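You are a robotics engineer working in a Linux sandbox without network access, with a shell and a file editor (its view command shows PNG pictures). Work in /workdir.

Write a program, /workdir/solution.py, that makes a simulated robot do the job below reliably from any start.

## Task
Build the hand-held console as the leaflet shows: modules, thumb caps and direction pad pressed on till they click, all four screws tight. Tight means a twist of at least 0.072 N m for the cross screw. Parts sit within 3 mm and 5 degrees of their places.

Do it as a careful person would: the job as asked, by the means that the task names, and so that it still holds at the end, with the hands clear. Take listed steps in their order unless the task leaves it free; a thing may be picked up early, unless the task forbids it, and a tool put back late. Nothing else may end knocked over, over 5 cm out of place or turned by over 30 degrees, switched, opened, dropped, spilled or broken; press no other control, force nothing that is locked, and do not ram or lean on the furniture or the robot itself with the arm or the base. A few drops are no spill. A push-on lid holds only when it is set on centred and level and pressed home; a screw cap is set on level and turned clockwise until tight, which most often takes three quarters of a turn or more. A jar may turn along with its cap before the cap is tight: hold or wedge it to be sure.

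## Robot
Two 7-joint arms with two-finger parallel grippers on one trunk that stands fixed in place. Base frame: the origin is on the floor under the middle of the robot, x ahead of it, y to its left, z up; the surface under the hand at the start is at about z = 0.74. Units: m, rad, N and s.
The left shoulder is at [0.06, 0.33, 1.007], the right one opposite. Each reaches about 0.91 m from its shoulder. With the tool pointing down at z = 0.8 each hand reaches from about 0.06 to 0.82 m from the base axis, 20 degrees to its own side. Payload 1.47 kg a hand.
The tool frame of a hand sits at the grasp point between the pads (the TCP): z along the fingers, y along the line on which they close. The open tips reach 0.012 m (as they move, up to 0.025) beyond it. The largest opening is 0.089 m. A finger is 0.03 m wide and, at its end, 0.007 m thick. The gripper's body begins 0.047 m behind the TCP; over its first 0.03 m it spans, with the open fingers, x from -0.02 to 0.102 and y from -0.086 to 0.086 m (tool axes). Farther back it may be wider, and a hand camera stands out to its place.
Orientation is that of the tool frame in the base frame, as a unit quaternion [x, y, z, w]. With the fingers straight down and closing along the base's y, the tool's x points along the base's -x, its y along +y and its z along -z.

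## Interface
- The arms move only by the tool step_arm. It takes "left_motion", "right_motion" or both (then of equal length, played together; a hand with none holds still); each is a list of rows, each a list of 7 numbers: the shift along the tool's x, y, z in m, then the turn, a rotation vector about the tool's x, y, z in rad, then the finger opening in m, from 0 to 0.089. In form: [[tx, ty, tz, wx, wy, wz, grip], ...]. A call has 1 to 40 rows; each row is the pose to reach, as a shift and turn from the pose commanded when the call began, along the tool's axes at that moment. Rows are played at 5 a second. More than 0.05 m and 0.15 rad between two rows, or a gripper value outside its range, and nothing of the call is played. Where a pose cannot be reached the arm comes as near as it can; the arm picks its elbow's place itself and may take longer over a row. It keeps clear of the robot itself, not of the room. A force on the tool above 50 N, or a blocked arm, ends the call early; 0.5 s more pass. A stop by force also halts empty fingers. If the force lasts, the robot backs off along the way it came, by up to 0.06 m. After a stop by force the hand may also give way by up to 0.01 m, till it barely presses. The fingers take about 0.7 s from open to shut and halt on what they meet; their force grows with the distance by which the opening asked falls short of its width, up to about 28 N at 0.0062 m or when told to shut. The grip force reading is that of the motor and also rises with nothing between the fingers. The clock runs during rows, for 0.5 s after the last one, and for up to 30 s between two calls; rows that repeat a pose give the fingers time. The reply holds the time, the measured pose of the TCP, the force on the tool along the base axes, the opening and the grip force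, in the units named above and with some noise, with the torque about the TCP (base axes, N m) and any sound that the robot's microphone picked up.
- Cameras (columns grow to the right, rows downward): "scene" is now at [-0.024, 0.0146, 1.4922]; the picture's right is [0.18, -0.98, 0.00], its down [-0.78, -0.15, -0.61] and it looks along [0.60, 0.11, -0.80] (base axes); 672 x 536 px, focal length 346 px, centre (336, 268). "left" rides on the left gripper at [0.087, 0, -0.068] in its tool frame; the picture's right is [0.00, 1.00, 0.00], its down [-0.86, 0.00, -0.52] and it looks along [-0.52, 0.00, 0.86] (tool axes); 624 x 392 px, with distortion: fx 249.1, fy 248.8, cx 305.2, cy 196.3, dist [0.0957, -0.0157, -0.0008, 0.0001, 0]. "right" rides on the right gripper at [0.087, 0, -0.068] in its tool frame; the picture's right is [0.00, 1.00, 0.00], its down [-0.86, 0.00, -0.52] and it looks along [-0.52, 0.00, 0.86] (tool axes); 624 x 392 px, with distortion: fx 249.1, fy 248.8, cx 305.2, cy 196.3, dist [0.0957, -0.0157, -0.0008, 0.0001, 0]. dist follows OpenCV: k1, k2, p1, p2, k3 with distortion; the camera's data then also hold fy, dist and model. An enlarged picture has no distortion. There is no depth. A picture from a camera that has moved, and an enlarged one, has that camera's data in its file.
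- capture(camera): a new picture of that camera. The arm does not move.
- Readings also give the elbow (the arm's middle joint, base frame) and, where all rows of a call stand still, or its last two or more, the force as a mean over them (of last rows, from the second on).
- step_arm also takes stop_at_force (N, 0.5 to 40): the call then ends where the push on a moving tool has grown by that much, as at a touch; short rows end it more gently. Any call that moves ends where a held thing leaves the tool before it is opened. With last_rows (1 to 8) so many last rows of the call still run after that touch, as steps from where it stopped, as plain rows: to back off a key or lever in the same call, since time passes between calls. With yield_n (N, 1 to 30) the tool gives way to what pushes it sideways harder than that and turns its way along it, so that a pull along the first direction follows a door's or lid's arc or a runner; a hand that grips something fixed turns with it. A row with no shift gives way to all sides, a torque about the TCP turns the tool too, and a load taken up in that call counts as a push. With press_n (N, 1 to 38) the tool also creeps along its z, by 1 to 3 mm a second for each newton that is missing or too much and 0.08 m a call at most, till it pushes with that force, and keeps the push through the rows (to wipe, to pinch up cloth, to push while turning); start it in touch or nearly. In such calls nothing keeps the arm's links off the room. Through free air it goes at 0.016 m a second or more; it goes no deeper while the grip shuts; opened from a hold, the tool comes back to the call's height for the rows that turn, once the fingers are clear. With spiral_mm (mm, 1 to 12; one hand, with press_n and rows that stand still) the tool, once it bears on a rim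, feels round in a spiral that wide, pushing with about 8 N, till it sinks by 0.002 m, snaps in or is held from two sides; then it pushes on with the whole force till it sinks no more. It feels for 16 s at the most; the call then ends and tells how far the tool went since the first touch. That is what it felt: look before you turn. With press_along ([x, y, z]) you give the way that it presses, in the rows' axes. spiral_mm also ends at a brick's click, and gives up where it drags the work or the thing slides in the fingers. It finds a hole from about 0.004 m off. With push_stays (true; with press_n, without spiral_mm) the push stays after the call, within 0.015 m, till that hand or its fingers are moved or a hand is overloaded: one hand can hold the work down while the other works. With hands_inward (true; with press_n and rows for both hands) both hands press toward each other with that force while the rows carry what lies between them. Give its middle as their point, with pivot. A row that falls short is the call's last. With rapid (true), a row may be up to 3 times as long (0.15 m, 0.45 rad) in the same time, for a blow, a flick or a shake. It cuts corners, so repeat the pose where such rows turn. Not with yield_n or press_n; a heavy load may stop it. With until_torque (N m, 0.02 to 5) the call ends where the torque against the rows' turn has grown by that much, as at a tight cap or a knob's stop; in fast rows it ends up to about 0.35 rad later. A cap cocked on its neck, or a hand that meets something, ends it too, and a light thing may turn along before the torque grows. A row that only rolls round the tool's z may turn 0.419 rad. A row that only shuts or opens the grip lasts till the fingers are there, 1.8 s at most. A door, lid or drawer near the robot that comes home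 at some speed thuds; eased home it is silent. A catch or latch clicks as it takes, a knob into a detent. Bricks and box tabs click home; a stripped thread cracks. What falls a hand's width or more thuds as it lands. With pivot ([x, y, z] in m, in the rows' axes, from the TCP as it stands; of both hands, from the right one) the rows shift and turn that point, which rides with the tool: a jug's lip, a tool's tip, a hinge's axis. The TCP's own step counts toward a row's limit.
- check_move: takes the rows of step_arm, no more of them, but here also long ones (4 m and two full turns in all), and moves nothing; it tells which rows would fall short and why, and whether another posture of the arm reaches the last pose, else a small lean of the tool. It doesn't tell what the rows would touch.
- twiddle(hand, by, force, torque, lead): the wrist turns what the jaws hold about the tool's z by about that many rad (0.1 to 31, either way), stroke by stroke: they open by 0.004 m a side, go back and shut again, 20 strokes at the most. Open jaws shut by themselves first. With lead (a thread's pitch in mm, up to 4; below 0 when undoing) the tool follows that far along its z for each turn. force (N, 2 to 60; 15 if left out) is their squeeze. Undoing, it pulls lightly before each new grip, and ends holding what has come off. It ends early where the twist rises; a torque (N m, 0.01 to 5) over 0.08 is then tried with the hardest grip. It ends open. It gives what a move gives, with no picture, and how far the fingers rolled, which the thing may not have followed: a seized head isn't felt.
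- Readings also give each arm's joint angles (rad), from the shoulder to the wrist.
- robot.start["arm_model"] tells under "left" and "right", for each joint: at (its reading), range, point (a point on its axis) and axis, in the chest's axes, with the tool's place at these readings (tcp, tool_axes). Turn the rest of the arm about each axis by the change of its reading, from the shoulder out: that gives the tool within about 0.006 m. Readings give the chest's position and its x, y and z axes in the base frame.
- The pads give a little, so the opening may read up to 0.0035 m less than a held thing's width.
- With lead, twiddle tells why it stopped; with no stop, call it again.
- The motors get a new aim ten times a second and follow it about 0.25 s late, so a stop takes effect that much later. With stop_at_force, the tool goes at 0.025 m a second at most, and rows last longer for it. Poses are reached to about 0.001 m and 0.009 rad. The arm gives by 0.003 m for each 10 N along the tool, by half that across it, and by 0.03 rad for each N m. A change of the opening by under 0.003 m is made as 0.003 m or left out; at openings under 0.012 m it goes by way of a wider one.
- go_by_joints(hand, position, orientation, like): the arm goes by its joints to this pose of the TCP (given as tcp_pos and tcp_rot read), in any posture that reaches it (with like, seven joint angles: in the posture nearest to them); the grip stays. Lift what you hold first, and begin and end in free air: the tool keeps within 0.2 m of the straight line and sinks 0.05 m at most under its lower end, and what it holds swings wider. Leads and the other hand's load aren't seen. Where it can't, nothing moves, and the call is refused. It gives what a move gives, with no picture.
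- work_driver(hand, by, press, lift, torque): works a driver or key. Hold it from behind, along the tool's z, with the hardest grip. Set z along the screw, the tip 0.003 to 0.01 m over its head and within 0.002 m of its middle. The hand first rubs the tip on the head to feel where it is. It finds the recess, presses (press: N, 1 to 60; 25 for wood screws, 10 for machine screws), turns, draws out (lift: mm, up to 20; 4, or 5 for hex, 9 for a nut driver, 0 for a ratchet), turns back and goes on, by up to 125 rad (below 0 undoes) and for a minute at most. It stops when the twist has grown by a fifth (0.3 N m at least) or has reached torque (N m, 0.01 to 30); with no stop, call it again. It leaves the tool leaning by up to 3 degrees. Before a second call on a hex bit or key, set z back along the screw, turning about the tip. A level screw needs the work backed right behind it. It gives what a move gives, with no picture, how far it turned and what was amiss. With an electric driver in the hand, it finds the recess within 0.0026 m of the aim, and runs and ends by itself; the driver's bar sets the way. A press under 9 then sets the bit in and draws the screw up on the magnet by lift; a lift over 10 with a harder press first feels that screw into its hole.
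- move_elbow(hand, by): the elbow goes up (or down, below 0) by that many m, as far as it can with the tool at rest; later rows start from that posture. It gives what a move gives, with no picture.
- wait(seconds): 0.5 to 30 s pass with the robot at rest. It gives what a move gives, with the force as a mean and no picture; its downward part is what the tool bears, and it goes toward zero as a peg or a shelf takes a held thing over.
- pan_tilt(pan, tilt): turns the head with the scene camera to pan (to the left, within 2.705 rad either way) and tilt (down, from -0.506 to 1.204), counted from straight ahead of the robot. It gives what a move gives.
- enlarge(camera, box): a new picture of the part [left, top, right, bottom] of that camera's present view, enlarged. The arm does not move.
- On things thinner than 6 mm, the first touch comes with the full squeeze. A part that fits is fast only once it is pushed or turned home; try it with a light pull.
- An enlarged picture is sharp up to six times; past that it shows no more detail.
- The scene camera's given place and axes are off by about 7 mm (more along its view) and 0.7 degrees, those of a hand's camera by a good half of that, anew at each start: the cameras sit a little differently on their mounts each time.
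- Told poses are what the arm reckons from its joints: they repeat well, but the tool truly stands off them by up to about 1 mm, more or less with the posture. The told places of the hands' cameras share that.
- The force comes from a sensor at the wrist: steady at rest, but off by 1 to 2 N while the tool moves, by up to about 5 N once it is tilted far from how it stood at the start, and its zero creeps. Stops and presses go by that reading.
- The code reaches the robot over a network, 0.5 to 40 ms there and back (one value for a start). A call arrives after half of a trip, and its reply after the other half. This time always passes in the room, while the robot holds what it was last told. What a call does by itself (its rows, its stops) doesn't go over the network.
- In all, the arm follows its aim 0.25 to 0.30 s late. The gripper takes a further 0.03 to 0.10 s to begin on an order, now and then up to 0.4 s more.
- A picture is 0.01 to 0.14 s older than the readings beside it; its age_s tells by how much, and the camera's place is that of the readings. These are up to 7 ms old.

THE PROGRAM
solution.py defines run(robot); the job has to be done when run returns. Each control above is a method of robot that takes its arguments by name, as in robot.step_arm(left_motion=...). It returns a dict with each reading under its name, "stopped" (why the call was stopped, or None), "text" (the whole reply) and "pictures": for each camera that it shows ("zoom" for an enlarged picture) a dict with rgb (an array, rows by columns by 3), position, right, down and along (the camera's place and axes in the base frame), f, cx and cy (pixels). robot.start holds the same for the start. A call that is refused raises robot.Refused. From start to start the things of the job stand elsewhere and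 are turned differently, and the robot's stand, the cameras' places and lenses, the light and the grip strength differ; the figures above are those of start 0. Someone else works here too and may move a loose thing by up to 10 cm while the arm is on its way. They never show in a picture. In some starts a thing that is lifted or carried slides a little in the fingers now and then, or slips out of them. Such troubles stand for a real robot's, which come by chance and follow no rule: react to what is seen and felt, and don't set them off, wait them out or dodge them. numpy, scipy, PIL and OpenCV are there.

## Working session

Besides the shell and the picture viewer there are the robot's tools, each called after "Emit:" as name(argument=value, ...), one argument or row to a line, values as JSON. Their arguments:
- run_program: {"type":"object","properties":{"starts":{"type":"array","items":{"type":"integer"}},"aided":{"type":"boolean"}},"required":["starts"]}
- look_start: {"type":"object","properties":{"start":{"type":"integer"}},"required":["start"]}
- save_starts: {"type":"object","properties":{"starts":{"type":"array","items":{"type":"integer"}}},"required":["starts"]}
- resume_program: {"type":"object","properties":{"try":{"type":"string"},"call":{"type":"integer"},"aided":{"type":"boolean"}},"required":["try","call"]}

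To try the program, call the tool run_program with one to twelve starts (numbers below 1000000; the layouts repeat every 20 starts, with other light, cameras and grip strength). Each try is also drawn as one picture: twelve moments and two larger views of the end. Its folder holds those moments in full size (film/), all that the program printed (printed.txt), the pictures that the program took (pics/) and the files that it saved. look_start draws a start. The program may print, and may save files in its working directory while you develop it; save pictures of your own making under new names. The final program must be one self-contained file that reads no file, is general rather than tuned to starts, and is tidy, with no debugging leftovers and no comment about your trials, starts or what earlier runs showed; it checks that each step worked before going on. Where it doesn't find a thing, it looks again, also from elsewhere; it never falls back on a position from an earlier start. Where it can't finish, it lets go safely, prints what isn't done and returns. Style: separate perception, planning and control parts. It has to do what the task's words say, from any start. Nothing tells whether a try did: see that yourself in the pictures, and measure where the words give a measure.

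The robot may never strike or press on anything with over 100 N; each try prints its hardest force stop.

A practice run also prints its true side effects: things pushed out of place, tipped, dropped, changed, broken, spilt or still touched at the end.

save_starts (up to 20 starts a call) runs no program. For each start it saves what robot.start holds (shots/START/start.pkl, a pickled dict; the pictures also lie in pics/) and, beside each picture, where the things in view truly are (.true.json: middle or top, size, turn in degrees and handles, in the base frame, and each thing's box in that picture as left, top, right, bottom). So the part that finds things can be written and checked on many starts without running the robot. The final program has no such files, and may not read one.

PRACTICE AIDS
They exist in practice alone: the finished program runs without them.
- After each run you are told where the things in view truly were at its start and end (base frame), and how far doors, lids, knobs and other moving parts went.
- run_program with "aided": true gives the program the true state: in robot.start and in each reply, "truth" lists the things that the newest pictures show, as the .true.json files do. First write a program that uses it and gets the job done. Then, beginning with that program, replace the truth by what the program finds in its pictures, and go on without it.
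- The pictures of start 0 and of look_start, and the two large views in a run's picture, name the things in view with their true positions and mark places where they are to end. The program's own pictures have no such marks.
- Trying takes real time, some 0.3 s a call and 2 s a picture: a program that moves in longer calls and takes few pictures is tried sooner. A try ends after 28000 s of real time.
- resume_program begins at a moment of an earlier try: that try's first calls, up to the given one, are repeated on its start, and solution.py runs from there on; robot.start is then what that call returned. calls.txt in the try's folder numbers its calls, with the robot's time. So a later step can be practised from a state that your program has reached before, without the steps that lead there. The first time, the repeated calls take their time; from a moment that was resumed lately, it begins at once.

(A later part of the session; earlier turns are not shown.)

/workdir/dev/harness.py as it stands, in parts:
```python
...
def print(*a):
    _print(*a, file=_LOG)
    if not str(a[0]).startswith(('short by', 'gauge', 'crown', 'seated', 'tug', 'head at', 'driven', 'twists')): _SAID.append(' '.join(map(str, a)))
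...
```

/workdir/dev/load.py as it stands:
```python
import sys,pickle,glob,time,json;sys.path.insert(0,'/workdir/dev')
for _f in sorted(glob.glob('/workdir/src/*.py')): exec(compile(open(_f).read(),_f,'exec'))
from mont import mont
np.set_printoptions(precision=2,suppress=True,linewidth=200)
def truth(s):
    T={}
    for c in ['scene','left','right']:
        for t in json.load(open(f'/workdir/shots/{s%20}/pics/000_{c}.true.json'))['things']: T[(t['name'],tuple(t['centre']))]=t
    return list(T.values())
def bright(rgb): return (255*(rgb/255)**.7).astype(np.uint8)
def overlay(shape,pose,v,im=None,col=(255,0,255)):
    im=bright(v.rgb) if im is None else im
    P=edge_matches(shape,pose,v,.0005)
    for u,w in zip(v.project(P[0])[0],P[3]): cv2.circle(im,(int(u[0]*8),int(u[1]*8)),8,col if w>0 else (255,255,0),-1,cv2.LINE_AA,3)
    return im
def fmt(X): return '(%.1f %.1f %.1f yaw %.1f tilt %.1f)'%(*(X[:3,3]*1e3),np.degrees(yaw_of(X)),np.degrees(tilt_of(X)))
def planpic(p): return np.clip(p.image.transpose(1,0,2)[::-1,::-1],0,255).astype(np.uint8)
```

```bash
cd /workdir && cat sm ln dev/fv.py dev/off.py dev/harness.py dev/m1.py dev/m2.py; ls; ls runs 2>/dev/null | tail -5; ls -d */058* 2>/dev/null
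```

```text
#!/bin/bash
# sm RUN : one-line-per-task summary
grep -n "TASK\|CHECK\|setback\|short by\|^seated\|^tug\|^gauge\|^crown\|^head at\|^driven\|REFUSED\|Error" $(ls -d runs/$1*)/log.txt | cut -c1-85 | sed 's/  */ /g; s/^[0-9]*:short by/sb/; s/^[0-9]*:CHECKPOINT [0-9]* call/ck/; s/^[0-9]*:seated [a-z ]*\[ *\([-0-9.]*\) *\([-0-9.]*\) *\([-0-9.]*\).*\]/seat \1 \2 \3/; s/fit the //; s/^[0-9]*:tug \(.....\).*/tug \1/; s/^[0-9]*:gauge \(.....\).*/g \1/; s/:TASK/:T/; s/^[0-9]*:head at/head/; s/^[0-9]*:driven/driven/; s/tighten a screw/tighten/; s/setback: /!/' | tr '\n' ';' | sed 's/;\([0-9]*:T \)/\n\1/g' | tail -${2:-30}; echo
#!/bin/bash
# ln RUN from to [width] : compact full log lines
sed -n "$2,$3p" $(ls -d runs/$1*)/log.txt | sed 's/  */ /g; s/ r[0-9.]* / /; s/{.stop_at_force.: \([0-9.]*\)}/sf\1/; s/ tilt 0.0//; s/\[ /[/g; s/ \]/]/g; s/stopped in row \([0-9]*\).*/STOP\1/; s/.pivot.: \[[^]]*\],* *//; s/.press_n.: /pn/; s/.until_torque.: /ut/; s/0\. 0\. 0\. 0\. 0\. 0\./0/' | cut -c1-${4:-170}
exec(open('/workdir/dev/load.py').read())
from PIL import Image
import os
SHAPES = {s.name + ('*' if isinstance(s, Turned) else ''): s for s in list(globals().values()) if isinstance(s, Shape)}
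def load_fits(run):
    run=glob.glob(f'/workdir/runs/{run}*')[0]
    F=pickle.load(open(run+'/fits.pkl','rb'));files=sorted(glob.glob(run+'/pics/*.png'))
    index={}
    for f in files:
        j=json.load(open(f[:-4]+'.json'))
        j=j.get('camera',j) if isinstance(j.get('camera'),dict) else j
        index.setdefault((tuple(np.round(j['position'],4)),round(j['cx'],1),round(j['cy'],1)),[]).append(f)
    def views(entry):
        out=[]
        for n,p,m,c in entry[4]:
            fs=index[(tuple(np.round(p['position'],4)),round(p['cx'],1),round(p['cy'],1))]
            v=View(dict(p,rgb=np.array(Image.open(fs[-1]).convert('RGB'))),m,c);v.n=n;out.append(v)
        return out
    return F,views
def last_with(F,n): return [e for e in F if any(v[0]==n for v in e[4])]
if __name__=='__main__' and len(sys.argv)>2:
    F,views=load_fits(sys.argv[1]);ims=[]
    for n in map(int,sys.argv[2:]):
        E=last_with(F,n);v=[v for v in views(E[-1]) if v.n==n][0];im=None
        for k,(name,e) in enumerate({e[1]:e for e in E}.items()):
            sh,X=SHAPES[name],e[2]
            if isinstance(sh,Lying): sh,X=sh.body,X@sh.own
            im=overlay(sh,X,v,im,[(255,0,255),(0,255,0),(0,128,255)][k%3])
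        cv2.putText(im,str(n),(5,20),0,.6,(255,255,0),2);ims.append(im)
    mont(ims,'/workdir/pics/m.png',2 if len(ims)<5 else 3,1 if len(ims)<5 else .8)
# offline: shop = load_shop('058_start38', 3)
import sys; ARG=sys.argv[1:]; sys.argv=['x']; exec(open('/workdir/dev/fv.py').read())
def load_shop(run,k):
    class U(pickle.Unpickler):
        def persistent_load(s,p):
            return None if p[0]=='robot' else SHAPES[p[1]] if p[0]=='shape' else globals()[p[1]] if p[0]=='class' else Survey([View(x,*p[2:]) for x in p[1]],BENCH)
    return U(open(glob.glob(f'/workdir/runs/{run}*/ck_{k}.pkl')[0],'rb')).load()[1]


# ---------------- dev harness
import sys, glob, pickle, time, traceback, os, re
np.set_printoptions(precision=2, suppress=True, linewidth=220)
_LOG = open('log.txt', 'w', buffering=1)
_print = print
def print(*a):
    _print(*a, file=_LOG)
    if not str(a[0]).startswith(('short by', 'gauge', 'crown', 'seated', 'tug', 'head at', 'driven', 'twists')): _SAID.append(' '.join(map(str, a)))
_SAID = []
def log(*a): _print(*a, file=_LOG)
def fmt(X): return '(%.1f %.1f %.1f yaw %.1f tilt %.1f)' % (*(X[:3, 3] * 1e3), np.degrees(yaw_of(X)), np.degrees(tilt_of(X)))
SHAPES = {s.name + ('*' if isinstance(s, Turned) else ''): s for s in globals().values() if isinstance(s, Shape)}
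class Spy:
    def __init__(s, r, n=0): s.r = r; s.n = n; s.start = r.start; s.Refused = r.Refused; s.t = time.time(); s.truth = {}; s.pics = 0
    def __getattr__(s, name):
        f = getattr(s.r, name)
        def call(**k):
            t = time.time()
            try: o = f(**k)
            except s.Refused as e: log('  REFUSED', name, e); s.n += COUNT_REFUSED; raise
            s.n += 1
            for x in o.get('truth', []) or []: s.truth.setdefault(x['name'], []).append(x)
            if name in ('enlarge', 'capture'):
                for p in o['pictures'].values(): p['n'] = s.n
                return o
            side = k.get('hand') or ('left' if 'left_motion' in k else 'right')
            rows = k.get(side + '_motion'); rest = {a: b for a, b in k.items() if not a.endswith('motion') and a not in ('hand', 'position', 'orientation', 'like')}
            extra = ' | '.join(l for l in o['text'].split('\n') if l.strip() and not re.match(r'(time|left_|right_|chest|head pan|truth|left joints allow|right joints allow)', l))
            R = Rotation.from_quat(o[side + '_tcp_rot']).as_matrix()
            log('  #%d t%.0f r%.1f %s %s' % (s.n, o['time'], time.time() - t, name[:4], side[0]), '%dx%s' % (len(rows), np.array(rows[-1]) * 1e3) if rows else np.array(o[side + '_joint angles']), rest or '',
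                'p', np.array(o[side + '_tcp_pos']) * 1e3, 'F', np.array(o[side + '_force']), 'M', np.array(o[side + '_moment']) * 1e3, 'w%.1f g%.0f' % (o[side + '_grip_width'] * 1e3, o[side + '_grasp_force']), extra[:400], 'STOP:' + o['stopped'] if o.get('stopped') else '')
            return o
        return call
COUNT_REFUSED = 1
_view = View.__init__
def _vinit(s, picture, *a, **k): _view(s, picture, *a, **k); s.n = picture.get('n', 0); s.picture = picture
View.__init__ = _vinit
_FITS = []
_T0 = time.time()
def _show(x): return x.name if isinstance(x, Shape) else x.side if isinstance(x, Hand) else x.shape.name if isinstance(x, (Step, Found)) else fmt(x) if getattr(x, 'shape', 0) == (4, 4) else ('way %.2f %s' % (x.cost, x.hand.side if x.hand else '') + (' w%.0f slant %.2f' % (x.grip.width * 1e3, x.grip.slant) if x.grip else '') + (' to ' + fmt(x.goal) if x.goal is not None else '')) if isinstance(x, Way) else ''
def _wrap(C, name):
    f = getattr(C, name)
    def g(s, *a, **k):
        if C is not Planner: log('>', name, *map(_show, a), '[%.0fs]' % (time.time() - _T0))
        r = f(s, *a, **k)
        if C is Planner and getattr(a[1], 'clutter', 0) is not None: log('>', name, _show(r))
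        return r
    setattr(C, name, g)
for _C in (Workshop, Lookout, Handler, Fitter, Fastener):
    for _n in [n for n in vars(_C) if n[0] != '_' and n not in ('use', 'snaps', 'clicked', 'photograph_seat', 'holder', 'tip_height', 'persist', 'tasks', 'fitting', 'driver_back', 'work_through', 'hover_over') and not n.startswith('sight') and callable(getattr(_C, n))]: _wrap(_C, _n)
_wrap(Planner, 'to_seat'); _wrap(Planner, 'to_relay')
_depth = [0]
def _spyfit(name):
    f = globals()[name]
    def g(shape, *a, **k):
        _depth[0] += 1
        try: r = f(shape, *a, **k)
        finally: _depth[0] -= 1
        if _depth[0] == 0:
            views = next(x for x in a if isinstance(x, list) and x and isinstance(x[0], View))
            rating, res = (r[0] if r else (0, None)) if isinstance(r, list) else r if isinstance(r, tuple) else (-1, r)
            if res is not None and len(views[0].covers):
                log('   ', name, shape.name, [v.n for v in views], fmt(res.pose), 'q%.2f s%.0f' % (res.quality, res.support), 'rating %.2f' % rating if rating >= 0 else '',
                    'moved', untwist(inverse(a[1]) @ res.pose @ inverse(a[0])) * 1e3 if name == 'held_fit' else untwist(inverse(a[0]) @ res.pose) * 1e3 if getattr(a[0], 'shape', 0) == (4, 4) else '')
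                if len(views[0].covers): _FITS.append((name, [n for n, x in SHAPES.items() if x is shape][0], res.pose, a[0] if getattr(a[0], 'shape', 0) == (4, 4) else None, [(v.n, {k: x for k, x in v.picture.items() if k != 'rgb'}, v.mount, v.covers) for v in views]))
        return r
    globals()[name] = g
for _n in ('fit', 'settle_fit', 'track', 'best_turn', 'recognise', 'held_fit', 'seated_fit'): _spyfit(_n)
_bf = blade_fit
def blade_fit(pose, views, doubt, swinging):
    _depth[0] += 1
    try: r = _bf(pose, views, doubt, swinging)
    finally: _depth[0] -= 1
    log('    blade_fit', [v.n for v in views], 'q%.2f c%.2f' % (r.quality, tip_contrast(r.pose, views)), 'tip moved', apply(inverse(pose) @ r.pose, (0, 0, DRIVER_TIP)) * 1e3 + [0, 0, 103.3])
    _FITS.append(('blade', 'blade*', r.pose, pose, [(v.n, {k: x for k, x in v.picture.items() if k != 'rgb'}, v.mount, v.covers) for v in views]))
    return r
_cm = camera_mount
def camera_mount(s):
    r = _cm(s); log('    mount', untwist(r[0]) * 1e3, fmt(r[1]), np.array(r[2]) * 1e3); return r
_hm = head_mount
def head_mount(l):
    r = _hm(l); log('    head', untwist(r) * 1e3, len(l)); return r
class _P(pickle.Pickler):
    def persistent_id(s, o):
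        if isinstance(o, Spy): return ('robot',)
        if isinstance(o, Shape): return ('shape', [n for n, x in SHAPES.items() if x is o][0])
        if isinstance(o, Survey): return ('survey', [v.picture for v in o.views], o.views[0].mount)
        if isinstance(o, type) and o.__name__ in globals() and globals()[o.__name__] is o and o.__module__ == Workshop.__module__: return ('class', o.__name__)
def checkpoint(shop, tag):
    with open('ck_%s.pkl' % tag, 'wb') as f: _P(f).dump((shop.robot.n, shop))
    log('CHECKPOINT', tag, 'call', shop.robot.n)
def restore(robot, path):
    spy = Spy(robot)
    class U(pickle.Unpickler):
        def persistent_load(s, p):
            return spy if p[0] == 'robot' else SHAPES[p[1]] if p[0] == 'shape' else globals()[p[1]] if p[0] == 'class' else Survey([View(x, *p[2:]) for x in p[1]], BENCH)
    spy.n, shop = U(open(path, 'rb')).load()
    return shop
def resume(robot, path, n=None):
    shop = restore(robot, glob.glob('/workdir/runs/' + path)[0])
    if n: shop.robot.n = n
    if not hasattr(shop, 'handler'):
        shop.handler = Handler(shop.planner, shop.lookout)
        shop.fitter = Fitter(shop.console, shop.planner, shop.lookout, shop.handler)
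        shop.fastener = Fastener(shop.hands, shop.console, shop.planner, shop.lookout, shop.handler)
    if not hasattr(shop.lookout, 'landmarks'): shop.lookout.landmarks = []; shop.lookout.room.half_width = 0.225
    for h in shop.hands:
        if not hasattr(h.arm, 'barred'): a = h.arm; a.barred = []; a.posts = np.array([a.shoulder, a.shoulder * [1, -1, 1], a.shoulder * [-1, 0, 1]])[:, :2]
    if not hasattr(shop.fitter, 'snaps_before'): shop.fitter.snaps_before = {}; shop.fastener.begun = set()
    if 'left_tcp_pos' in robot.start:
        for h in shop.hands: h.note(robot.start); h.centre, h.moves = h.reading, 1
    return shop
def go(shop, first=0, last=99):
    tasks = shop.tasks(); persist = Workshop.persist
    def logged(s, action, arguments):
        k = next((k for k, t in enumerate(tasks) if t[1] == action and t[2] == arguments), None)
        if k is not None: log('TASK', k, tasks[k][0])
        ok = persist(s, action, arguments)
        if k is not None and ok: checkpoint(s, k)
        return ok
    Workshop.persist = logged
    rest = shop.work_through(tasks[first:last + 1])
    print('FAILED ' + rest[0][0] if rest else 'DONE')
    Workshop.persist = persist
    if last == 99: shop.stand_down()
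def run(robot):
    try: main(robot)
    except Exception: log(traceback.format_exc()); _SAID.append(" < ".join(f.name for f in traceback.extract_tb(sys.exc_info()[2])[::-1] if f.name != "g") + " " + repr(sys.exc_info()[1]))
    pickle.dump(_FITS, open('fits.pkl', 'wb'))
    _print('\n'.join(_SAID)[-1500:])
def main(robot):
    go(Workshop(Spy(robot)))
def main(robot):
    # resumes at the checkpoint named in dev/ck.txt: "RUN K LAST"
    name, k, last = open('/workdir/dev/ck.txt').read().split()
    Workshop.TRIES = 3
    go(resume(robot, '%s*/ck_%s.pkl' % (name, k)), int(k) + 1, int(last))
__pycache__
dev
lg
ln
mk
pics
runs
shots
sm
solution.py
src
src_058
start0
058_start37
058_start38
058_start39
058_start47
058_start49
runs/058_start20
runs/058_start21
runs/058_start22
runs/058_start33
runs/058_start34
runs/058_start35
runs/058_start36
runs/058_start37
runs/058_start38
runs/058_start39
runs/058_start47
runs/058_start49
```

```bash
cd /workdir && ./sm 058_start36 | cut -c1-400; echo; ./sm 058_start20 | cut -c1-600
```

```text
1:T 0 lay out the back shell;ck 129
134:T 1 speaker;sb 1.05;seat -0.58 0.41 -0.01 0.92;ck 168
184:T 2 speaker;sb 1.46;seat 0.8 -0.28 -0.04 0.88;ck 205
233:T 3 battery;265:!the battery slipped out of the fingers;sb 0.49;seat 0.71 0.92 -0.11 0.87;ck 284
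328:T 4 main board;sb 0.7;seat 0.21 -0.02 -0.29 0.86;ck 374
420:T 5 amplifier module;453:!the amplifier module has slid in the fingers;sb 1.81;542:crown 0.03656821890973827;seat -0.27 -0.08 -0.02 0.96;ck 487
551:T 6 processor module;sb -0.14;seat -0.38 -0.11 -0.3 0.75;ck 537
608:T 7 screen;sb -0.33;seat -0.11 0.21 -0.65 0.93;ck 589
666:T 8 front shell;sb 3.13;seat -0.17 -0.17 0.58 0.79;ck 632
713:T 9 screw;g 0.450;sb -0.49;seat 0.22 0.16 0.83 0.89;ck 697
784:T 10 screw;g 1.031;sb -0.01;seat 0.38 -0.46 0.41 0.92;ck 797
897:T 11 screw;g -0.32;sb 0.56;seat 0.76 -0.02 0.57 0.92;ck 852
965:T 12 screw;1036:!the screw is no longer where it was;1076:!the screw is no longer where it was;1119:!the screw is no longer where it was;1168:!the fingers did not close on the screw;1218:!the fingers did not close on the screw;

1:T 0 lay out the back shell;ck 97
101:T 1 speaker;sb 0.57;seat -0.2 0.3 -0.02 0.94;ck 135
151:T 2 speaker;178:!the speaker slipped out of the fingers;seat 0.1 0.1 -0.56 0.48;308:!no speaker is to be seen;348:!the speaker is no longer where it was;453:!no speaker is to be seen;546:!no speaker is to be seen;
```

```bash
cd /workdir && ./ln 058_start36 965 1220 230 | grep -v "^ #" ; ./ln 058_start36 784 897 200 | grep -v "^ #"
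```

```text
TASK 12 fit the screw
> install screw [975s]
> bring screw [975s]
> fetch screw [975s]
> find screw [975s]
> find_on_bench screw [975s]
> candidates screw [975s]
> inspect screw (883.2 560.8 740.0 yaw 0.0) [975s]
 recognise screw [859, 860] (872.0 551.9 739.9 yaw 178.5) q0.61 s54 rating 0.05 moved 
> inspect screw (843.6 560.8 740.0 yaw 0.0) [981s]
> look_over_bench [983s]
 head [-0.03 3.57 -4.2 -12.12 -3.81 -8.29] 9
> candidates screw [990s]
> inspect screw (898.8 557.2 740.0 yaw 0.0) [991s]
> inspect screw (837.6 554.8 740.0 yaw 0.0) [993s]
 recognise screw [881, 882] (807.6 553.5 739.6 yaw 89.7) q0.45 s19 rating 0.12 moved 
> inspect screw (877.2 557.2 740.0 yaw 0.0) [996s]
 recognise screw [884, 885] (874.0 574.4 739.6 yaw 107.3) q0.34 s30 rating 0.03 moved 
> look_over_bench [998s]
 head [-0.03 3.57 -4.2 -12.12 -3.81 -8.29] 9
> candidates screw [1004s]
> inspect screw (786.0 556.0 740.0 yaw 0.0) [1004s]
 recognise screw [898, 899] (809.5 590.1 739.9 yaw -3.5) q0.46 s19 rating 0.04 moved 
> inspect screw (854.4 556.0 740.0 yaw 0.0) [1007s]
> inspect screw (837.6 556.0 740.0 yaw 0.0) [1009s]
 recognise screw [904, 905] (808.2 553.4 739.7 yaw 90.4) q0.58 s25 rating 0.08 moved 
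> look_over_bench [1011s]
 head [-0.03 3.57 -4.2 -12.12 -3.81 -8.29] 9
> search_console screw [1018s]
> inspect screw (430.8 94.4 738.4 yaw -33.8 tilt 0.3) [1018s]
 recognise screw [920, 921, 923, 924] (407.4 124.3 739.6 yaw 52.4) q0.26 s23 rating 0.26 moved 
> inspect screw (366.0 137.9 738.2 yaw -33.8 tilt 0.3) [1025s]
 recognise screw [927, 928, 930, 931] (367.0 197.3 781.2 yaw 55.9) q0.59 s50 rating 0.59 moved 
 best_turn screw [932, 927, 928, 930, 931] (367.0 197.5 780.6 yaw 56.3) q0.61 s78 rating 0.61 moved [0.19 0.13 -0.65 0. 0. 6.25]
> pick screw way 1.66 left w9 slant 0.12 to (360.8 190.9 785.0 yaw -139.0 tilt 71.0) [1033s]
 track screw [934] (367.1 197.8 780.5 yaw 50.1) q0.53 s22 moved [0.3 0.11 -0.06 0. 0. -107.48]
 settle_fit screw [934, 937] (367.1 197.8 780.2 yaw 48.6) q0.45 s33 moved [-0.04 -0.03 -0.31 0. 0. -27.43]
 settle_fit screw [937] (366.9 197.6 779.9 yaw 47.9) q0.40 s13 moved [-0.2 0. -0.24 0. 0. -11.89]
setback: the screw is no longer where it was
> take_stock [1037s]
> clear_hands [1037s]
> look_over_bench [1038s]
 head [-0.03 3.57 -4.2 -12.12 -3.81 -8.29] 9
> find_console [1046s]
 track front shell [955, 956] (429.6 94.4 753.7 yaw -33.7 tilt 0.2) q0.78 s526 moved [-0.97 -0.66 1.31 2.03 -2.38 3.19]
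> install screw [1051s]
> bring screw [1051s]
> fetch screw [1051s]
> find screw [1051s]
> find_again screw (367.0 197.5 780.6 yaw 56.3) [1051s]
> inspect screw (367.0 197.5 740.0 yaw 56.3) [1051s]
 recognise screw [958, 959, 961, 962] (358.4 197.5 780.9 yaw 141.9) q0.43 s74 rating 0.11 moved 
> search_console screw [1055s]
> inspect screw (429.6 94.4 739.7 yaw -33.7 tilt 0.2) [1055s]
 recognise screw [965, 966, 968, 969] (405.6 122.3 739.4 yaw 2.2) q0.30 s25 rating 0.30 moved 
> inspect screw (364.7 137.6 739.5 yaw -33.7 tilt 0.2) [1062s]
 recognise screw [972, 973, 975, 976] (366.9 197.3 781.5 yaw 56.1) q0.61 s52 rating 0.61 moved 
 best_turn screw [977, 972, 973, 975, 976] (366.8 197.5 781.1 yaw 56.6) q0.60 s77 rating 0.60 moved [0.15 0.17 -0.43 0. 0. 7.56]
> pick screw way 1.74 left w9 slant 0.12 to (359.3 190.7 786.2 yaw -139.0 tilt 71.2) [1071s]
 track screw [980] (363.0 192.7 781.2 yaw 52.0) q0.48 s20 moved [-6.1 0.55 0.07 0. 0. -79.84]
setback: the screw is no longer where it was
> take_stock [1073s]
> clear_hands [1073s]
> look_over_bench [1074s]
 head [-0.03 3.57 -4.2 -12.12 -3.81 -8.29] 9
> find_console [1082s]
 track front shell [998, 999] (429.6 94.4 753.7 yaw -33.7 tilt 0.2) q0.78 s533 moved [0. 0.08 -0.04 2.69 -2.94 -0.09]
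> install screw [1087s]
> bring screw [1087s]
> fetch screw [1087s]
> find screw [1087s]
> find_again screw (366.8 197.5 781.1 yaw 56.6) [1087s]
> inspect screw (366.8 197.5 740.0 yaw 56.6) [1087s]
 recognise screw [1001, 1002, 1004, 1005] (361.2 200.7 781.4 yaw 145.7) q0.49 s86 rating 0.12 moved 
> search_console screw [1092s]
> inspect screw (429.7 94.4 739.7 yaw -33.7 tilt 0.2) [1092s]
 recognise screw [1008, 1009, 1011, 1012] (405.5 124.1 739.1 yaw 52.4) q0.24 s20 rating 0.24 moved 
> inspect screw (364.8 137.7 739.4 yaw -33.7 tilt 0.2) [1098s]
 recognise screw [1015, 1016, 1018, 1019] (366.6 197.0 782.5 yaw 56.2) q0.63 s53 rating 0.59 moved 
 best_turn screw [1020, 1015, 1016, 1018, 1019] (366.6 196.9 782.9 yaw 56.4) q0.62 s79 rating 0.62 moved [-0.06 -0.09 0.4 0. 0. 3.68]
> pick screw way 1.67 left w9 slant 0.12 to (359.4 190.8 786.1 yaw -139.0 tilt 71.1) [1107s]
 track screw [1022] (363.5 193.2 782.9 yaw 43.8) q0.54 s22 moved [-4.83 0.55 0.06 0. 0. -219.37]
 settle_fit screw [1022, 1025] (363.5 193.4 783.4 yaw 46.4) q0.47 s35 moved [0.12 0.14 0.42 0. 0. 45.69]
 settle_fit screw [1025] (363.7 193.5 783.6 yaw 47.8) q0.38 s13 moved [0.22 -0.05 0.21 0. 0. 23.47]
setback: the screw is no longer where it was
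> take_stock [1111s]
> clear_hands [1111s]
> look_over_bench [1112s]
 head [-0.03 3.57 -4.2 -12.12 -3.81 -8.29] 9
> find_console [1120s]
 track front shell [1043, 1044] (429.7 94.3 753.7 yaw -33.7 tilt 0.2) q0.79 s538 moved [0.1 -0.12 -0. 2.14 -2.5 -0.05]
> install screw [1125s]
> bring screw [1125s]
> fetch screw [1125s]
> find screw [1125s]
> find_again screw (366.6 196.9 782.9 yaw 56.4) [1125s]
> inspect screw (366.6 196.9 740.0 yaw 56.4) [1125s]
 recognise screw [1046, 1047, 1049, 1050] (358.3 196.9 781.0 yaw 145.8) q0.49 s83 rating 0.17 moved 
> search_console screw [1129s]
> inspect screw (429.7 94.3 739.7 yaw -33.7 tilt 0.2) [1129s]
 recognise screw [1053, 1054, 1056, 1057] (408.6 125.4 739.9 yaw -150.2) q0.22 s19 rating 0.22 moved 
> inspect screw (364.8 137.5 739.5 yaw -33.7 tilt 0.2) [1136s]
 recognise screw [1060, 1061, 1063, 1064] (366.9 197.4 781.5 yaw 55.8) q0.61 s52 rating 0.61 moved 
 best_turn screw [1065, 1060, 1061, 1063, 1064] (366.8 197.6 781.1 yaw 56.4) q0.63 s80 rating 0.63 moved [0.17 0.2 -0.42 0. 0. 11.1]
> pick screw way 1.69 left w9 slant 0.12 to (359.4 190.6 786.1 yaw -139.0 tilt 71.1) [1146s]
 track screw [1067] (362.8 193.7 781.4 yaw 40.6) q0.52 s21 moved [-5.51 1.2 0.29 0. 0. -275.65]
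 settle_fit screw [1067, 1070] (362.9 193.8 781.5 yaw 38.7) q0.44 s33 moved [0.2 -0.06 0.09 0. 0. -33.84]
 settle_fit screw [1070] (363.5 194.3 781.3 yaw 36.4) q0.41 s14 moved [0.74 0.09 -0.24 0. 0. -39.15]
setback: the fingers did not close on the screw
> take_stock [1155s]
> clear_hands [1155s]
> look_over_bench [1156s]
 head [-0.03 3.57 -4.2 -12.12 -3.81 -8.29] 9
> find_console [1165s]
 track front shell [1095, 1096] (429.6 94.6 753.9 yaw -33.7 tilt 0.2) q0.78 s534 moved [-0.2 0.21 0.19 2.96 -2.75 0.04]
> install screw [1169s]
> bring screw [1169s]
> fetch screw [1169s]
> find screw [1169s]
> find_again screw (366.8 197.6 781.1 yaw 56.4) [1169s]
> inspect screw (366.8 197.6 740.0 yaw 56.4) [1169s]
 recognise screw [1098, 1099, 1101, 1102] (358.3 196.9 780.4 yaw 145.5) q0.50 s85 rating 0.12 moved 
> search_console screw [1173s]
> inspect screw (429.7 94.6 739.9 yaw -33.7 tilt 0.2) [1173s]
 recognise screw [1105, 1106, 1108, 1109] (406.3 123.8 739.3 yaw 52.1) q0.25 s22 rating 0.25 moved 
> inspect screw (364.7 137.8 739.6 yaw -33.7 tilt 0.2) [1179s]
 recognise screw [1112, 1113, 1115, 1116] (366.9 197.4 781.7 yaw 56.5) q0.59 s51 rating 0.59 moved 
 best_turn screw [1117, 1112, 1113, 1115, 1116] (366.9 197.6 781.2 yaw 57.0) q0.63 s81 rating 0.63 moved [0.2 0.14 -0.47 0. 0. 8.43]
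> pick screw way 3.83 left w9 slant 0.12 to (359.3 190.9 786.3 yaw -139.0 tilt 71.1) [1188s]
 track screw [1119] (362.8 193.6 781.3 yaw 45.1) q0.51 s21 moved [-5.64 1.22 0.09 0. 0. -207.72]
 settle_fit screw [1119, 1122] (362.8 193.5 781.5 yaw 44.7) q0.46 s34 moved [0.01 -0.03 0.24 0. 0. -5.71]
 settle_fit screw [1122] (362.9 193.2 781.2 yaw 45.9) q0.43 s15 moved [-0.17 -0.31 -0.32 0. 0. 20.02]
setback: the fingers did not close on the screw
FAILED fit the screw
> stand_down [1198s]
TASK 10 fit the screw
> install screw [841s]
> bring screw [841s]
> fetch screw [841s]
> find screw [841s]
> find_on_bench screw [841s]
> candidates screw [841s]
> inspect screw (768.0 -431.6 740.0 yaw 0.0) [842s]
 recognise screw [704, 705] (769.9 -431.6 739.7 yaw 10.3) q0.84 s74 rating 0.84 moved 
 best_turn screw [706] (770.0 -431.7 739.7 yaw 10.6) q0.93 s41 rating 0.93 moved [0.01 -0.09 -0. 0. 0. 4.06]
> to_seat way inf 
> look_over_bench [846s]
 head [-0.03 3.57 -4.2 -12.12 -3.81 -8.29] 9
> to_relay way 1.71 right w9 slant 0.32 to (376.0 -156.0 740.0 yaw -60.0)
> pick screw way 1.71 right w9 slant 0.32 to (376.0 -156.0 740.0 yaw -60.0) [864s]
 track screw [722] (769.9 -431.6 739.7 yaw 10.3) q0.71 s30 moved [-0.02 0.12 0.02 0. 0. -4.12]
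 settle_fit screw [722, 726] (769.9 -431.5 740.1 yaw 10.4) q0.75 s63 moved [0.04 0.11 0.31 0. 0. 1.23]
 settle_fit screw [726] (769.9 -431.7 740.0 yaw 8.8) q0.81 s33 moved [-0.1 -0.18 -0.02 0. 0. -27.39]
> put_down right (376.0 -156.0 740.0 yaw -60.0) [877s]
 held_fit screw [736] (374.8 -155.3 806.3 yaw -59.8 tilt 0.4) q0.69 s34 moved [-0.42 -0.04 0.07 -0.14 -6.72 -6.17]
> find screw [889s]
> find_again screw (376.1 -155.9 740.0 yaw -59.8 tilt 0.1) [889s]
> inspect screw (376.1 -155.9 740.0 yaw -59.8) [889s]
 recognise screw [744, 745] (376.0 -155.8 740.0 yaw -61.6) q0.82 s73 rating 0.82 moved 
 best_turn screw [746] (375.8 -155.7 739.9 yaw -61.9) q0.84 s37 rating 0.84 moved [-0.19 -0.12 -0.14 0. 0. -5.52]
> to_seat way 0.45 left w9 slant 0.00 to (549.4 73.9 787.7 yaw 71.7 tilt 72.0)
> pick screw way 0.45 left w9 slant 0.00 to (549.4 73.9 787.7 yaw 71.7 tilt 72.0) [892s]
 track screw [755] (374.4 -155.2 740.3 yaw -60.5) q0.95 s39 moved [-1.09 -0.95 0.4 0. 0. 24.68]
 settle_fit screw [755, 759] (374.3 -155.1 740.0 yaw -61.0) q0.77 s58 moved [-0.09 -0.07 -0.32 0. 0. -9.81]
 settle_fit screw [759] (374.2 -155.5 740.1 yaw -59.6) q0.95 s32 moved [0.22 -0.25 0.11 0. 0. 24.49]
> offer left screw (109.5 50.0 46.7 yaw 105.0 tilt 71.3) [904s]
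 held_fit screw [770] (519.9 -13.6 825.0 yaw 73.0 tilt 72.1) q0.84 s32 moved [0.14 0.01 0.01 -2.42 -1.29 -7.17]
 track front shell [771, 772] (429.2 95.2 754.5 yaw -33.5 tilt 0.2) q0.87 s140 moved [-2.16 0.34 0.09 2.62 2.84 5.76]
 held_fit screw [775] (547.6 77.0 797.9 yaw 71.3 tilt 71.3) q0.73 s28 moved [0.07 -0.04 0.05 -0.52 -4.65 -1.43]
 settle_fit front shell [771, 772, 776, 777] (429.2 95.4 754.4 yaw -33.5 tilt 0.3) q0.83 s151 moved [-0.1 0.14 -0.08 0.92 1.09 -0.04]
> gauge_screw left screw [913s]
gauge 1.0315319371804257
 held_fit screw [783] (541.2 78.5 794.7 yaw 71.4 tilt 71.3) q0.86 s33 moved [0.05 -0.03 -0. -0.01 0.37 -0.05]
> lower left screw (541.4 56.1 806.7 yaw 69.4 tilt 108.1) [920s]
short by -0.01
 track front shell [793, 794, 796, 797] (428.8 95.4 753.9 yaw -33.1 tilt 0.6) q0.74 s149 moved [-0.35 -0.23 -0.6 4.9 8.95 7.54]
 seated_fit screw [793, 794, 796, 797] (546.6 72.4 787.7 yaw -33.1 tilt 1.3) q0.92 s157 moved [0.38 -0.46 0.41 -26.72 -12.04 -0.]
seated screw [0.38 -0.46 0.41 -26.72 -12.04 -0.] 0.92
CHECKPOINT 10 call 797
TASK 11 fit the screw
```

```bash
cd /workdir && python3 - <<'E'
import json,glob
for f in sorted(glob.glob('shots/16/pics/*scene*.true.json')+glob.glob('shots/16/*scene*.true.json')):
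    j=json.load(open(f))
    for t in (j if isinstance(j,list) else j.get('things',j)):
        print({k:v for k,v in t.items() if k in('name','middle','top','turn','turn_deg')})
E
ls runs/058_start36 | head -40; ./ln 058_start36 713 784 200 | grep -v "^ #"| head -20;  ./ln 058_start36 897 965 200 | grep -v "^ #" | head -12
```

```text
{'name': 'beige back shell'}
{'name': 'silver flat battery'}
{'name': 'green main board'}
{'name': 'black screen'}
{'name': 'teal front shell'}
{'name': 'round speaker'}
{'name': 'round speaker'}
{'name': 'blue processor module'}
{'name': 'red amplifier module'}
{'name': 'black thumb cap'}
{'name': 'black thumb cap'}
{'name': 'orange direction pad'}
{'name': 'cross screw'}
{'name': 'cross screw'}
{'name': 'cross screw'}
{'name': 'cross screw'}
calls.txt
ck_0.pkl
ck_1.pkl
ck_10.pkl
ck_11.pkl
ck_2.pkl
ck_3.pkl
ck_4.pkl
ck_5.pkl
ck_6.pkl
ck_7.pkl
ck_8.pkl
ck_9.pkl
film
film.png
fits.pkl
log.txt
pics
printed.txt
solution.py
TASK 9 fit the screw
> install screw [787s]
> bring screw [787s]
> fetch screw [787s]
> find screw [787s]
> look_over_bench [787s]
 head [-0.03 3.57 -4.2 -12.12 -3.81 -8.29] 9
> find_on_bench screw [795s]
> candidates screw [795s]
> inspect screw (561.6 -282.8 740.0 yaw 0.0) [795s]
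 recognise screw [647, 648] (559.7 -284.3 739.6 yaw -163.8) q0.71 s63 rating 0.71 moved 
 best_turn screw [649] (559.9 -284.2 739.9 yaw -161.9) q0.89 s40 rating 0.89 moved [-0.25 0.01 0.26 0. 0. 33.87]
> to_seat way 2.27 right w9 slant 0.00 to (310.1 122.9 786.4 yaw 116.6 tilt 71.4)
> pick screw way 2.27 right w9 slant 0.00 to (310.1 122.9 786.4 yaw 116.6 tilt 71.4) [800s]
 track screw [652] (559.3 -283.8 740.0 yaw -160.8) q0.81 s36 moved [0.47 -0.66 0.16 0. 0. 17.78]
 settle_fit screw [652, 656] (559.0 -283.5 740.5 yaw -157.0) q0.86 s65 moved [0.23 -0.31 0.44 0. 0. 67.63]
 settle_fit screw [656] (558.8 -283.6 740.6 yaw -157.4) q1.07 s36 moved [0.13 -0. 0.15 0. 0. -7.95]
> offer right screw (-114.5 -43.4 46.7 yaw 150.0 tilt 71.3) [809s]
 held_fit screw [670] (351.1 39.0 823.0 yaw 117.0 tilt 71.4) q0.81 s31 moved [-0.79 0.05 0.01 -0.82 -0.67 -2.47]
 track front shell [671, 672] (431.2 94.8 754.1 yaw -33.5 tilt 0.3) q0.95 s117 moved [1.77 0.29 0.39 5.62 1.23 2.78]
TASK 11 fit the screw
> install screw [932s]
> bring screw [932s]
> fetch screw [932s]
> find screw [932s]
> find_on_bench screw [932s]
> candidates screw [932s]
> inspect screw (631.2 -206.0 740.0 yaw 0.0) [932s]
 recognise screw [804, 805] (634.5 -200.5 739.8 yaw 50.3) q0.72 s64 rating 0.72 moved 
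 best_turn screw [806] (634.5 -200.5 740.1 yaw 50.3) q0.75 s33 rating 0.75 moved [0.03 0.04 0.36 0. 0. -0.09]
> to_seat way 0.41 right w9 slant 0.00 to (493.7 -0.2 785.4 yaw 132.4 tilt 71.9)
> pick screw way 0.41 right w9 slant 0.00 to (493.7 -0.2 785.4 yaw 132.4 tilt 71.9) [939s]
```

```bash
cd /workdir && python3 - <<'E'
import json,glob
for f in sorted(glob.glob('shots/16/pics/*scene*.true.json')+glob.glob('shots/16/*scene*.true.json')):
    j=json.load(open(f))
    for t in (j if isinstance(j,list) else j.get('things',j)):
        print(str(t)[:200])
E
ls runs/058_start36/pics | grep -i "scene\|zoom" | sed -n 1,3p; cat runs/058_start36/printed.txt | tail -40 | cut -c1-200
```

```text
{'name': 'beige back shell', 'centre': [0.628, -0.042, 0.76], 'size': [0.24, 0.11, 0.04], 'yaw': -93.0, 'tilt': 0, 'foot_top_z': [0.74, 0.78], 'box': [303, 245, 369, 274]}
{'name': 'silver flat battery', 'centre': [0.432, -0.038, 0.745], 'size': [0.06, 0.036, 0.009], 'yaw': 98.0, 'tilt': 0, 'foot_top_z': [0.74, 0.749], 'box': [328, 300, 349, 314]}
{'name': 'green main board', 'centre': [0.753, -0.006, 0.77], 'size': [0.204, 0.064, 0.033], 'yaw': -87.0, 'tilt': 0, 'foot_top_z': [0.754, 0.787], 'box': [300, 227, 351, 244]}
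{'name': 'black screen', 'centre': [0.744, 0.199, 0.757], 'size': [0.1, 0.058, 0.006], 'yaw': -100.0, 'tilt': 0, 'foot_top_z': [0.754, 0.76], 'box': [259, 234, 288, 247]}
{'name': 'teal front shell', 'centre': [0.567, 0.262, 0.754], 'size': [0.24, 0.11, 0.029], 'yaw': -134.0, 'tilt': 0, 'foot_top_z': [0.74, 0.769], 'box': [217, 249, 286, 307]}
{'name': 'round speaker', 'centre': [0.567, -0.204, 0.744], 'size': [0.028, 0.028, 0.009], 'yaw': 133.0, 'tilt': 0, 'foot_top_z': [0.74, 0.749], 'box': [378, 269, 385, 276]}
{'name': 'round speaker', 'centre': [0.637, -0.358, 0.744], 'size': [0.028, 0.028, 0.009], 'yaw': 18.0, 'tilt': 0, 'foot_top_z': [0.74, 0.749], 'box': [414, 253, 422, 260]}
{'name': 'blue processor module', 'centre': [0.545, -0.371, 0.747], 'size': [0.04, 0.04, 0.015], 'yaw': 79.0, 'tilt': 0, 'foot_top_z': [0.74, 0.755], 'box': [423, 270, 435, 280]}
{'name': 'red amplifier module', 'centre': [0.38, -0.359, 0.747], 'size': [0.024, 0.034, 0.015], 'yaw': 84.0, 'tilt': 0, 'foot_top_z': [0.74, 0.755], 'box': [435, 311, 444, 321]}
{'name': 'black thumb cap', 'centre': [0.47, -0.345, 0.748], 'size': [0.019, 0.019, 0.016], 'yaw': -98.0, 'tilt': 0, 'foot_top_z': [0.74, 0.756], 'box': [424, 289, 431, 295]}
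{'name': 'black thumb cap', 'centre': [0.422, -0.102, 0.748], 'size': [0.019, 0.019, 0.016], 'yaw': 131.0, 'tilt': 0, 'foot_top_z': [0.74, 0.756], 'box': [355, 304, 361, 311]}
{'name': 'orange direction pad', 'centre': [0.514, -0.085, 0.747], 'size': [0.027, 0.027, 0.014], 'yaw': -51.0, 'tilt': 0, 'foot_top_z': [0.74, 0.754], 'box': [347, 281, 354, 289]}
{'name': 'cross screw', 'centre': [0.631, -0.203, 0.744], 'size': [0.009, 0.009, 0.012], 'yaw': -169.0, 'tilt': 72, 'foot_top_z': [0.736, 0.751]}
{'name': 'cross screw', 'centre': [0.542, -0.009, 0.744], 'size': [0.009, 0.009, 0.012], 'yaw': -120.0, 'tilt': 71, 'foot_top_z': [0.737, 0.75]}
{'name': 'cross screw', 'centre': [0.562, -0.282, 0.744], 'size': [0.009, 0.009, 0.012], 'yaw': 21.0, 'tilt': 71, 'foot_top_z': [0.737, 0.75]}
{'name': 'cross screw', 'centre': [0.766, -0.432, 0.744], 'size': [0.009, 0.009, 0.012], 'yaw': -170.0, 'tilt': 71, 'foot_top_z': [0.737, 0.75]}
000_scene.json
000_scene.png
006_scene.json
setback: the battery slipped out of the fingers
setback: the amplifier module has slid in the fingers
setback: the screw is no longer where it was
setback: the screw is no longer where it was
setback: the screw is no longer where it was
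setback: the fingers did not close on the screw
setback: the fingers did not close on the screw
FAILED fit the screw
```

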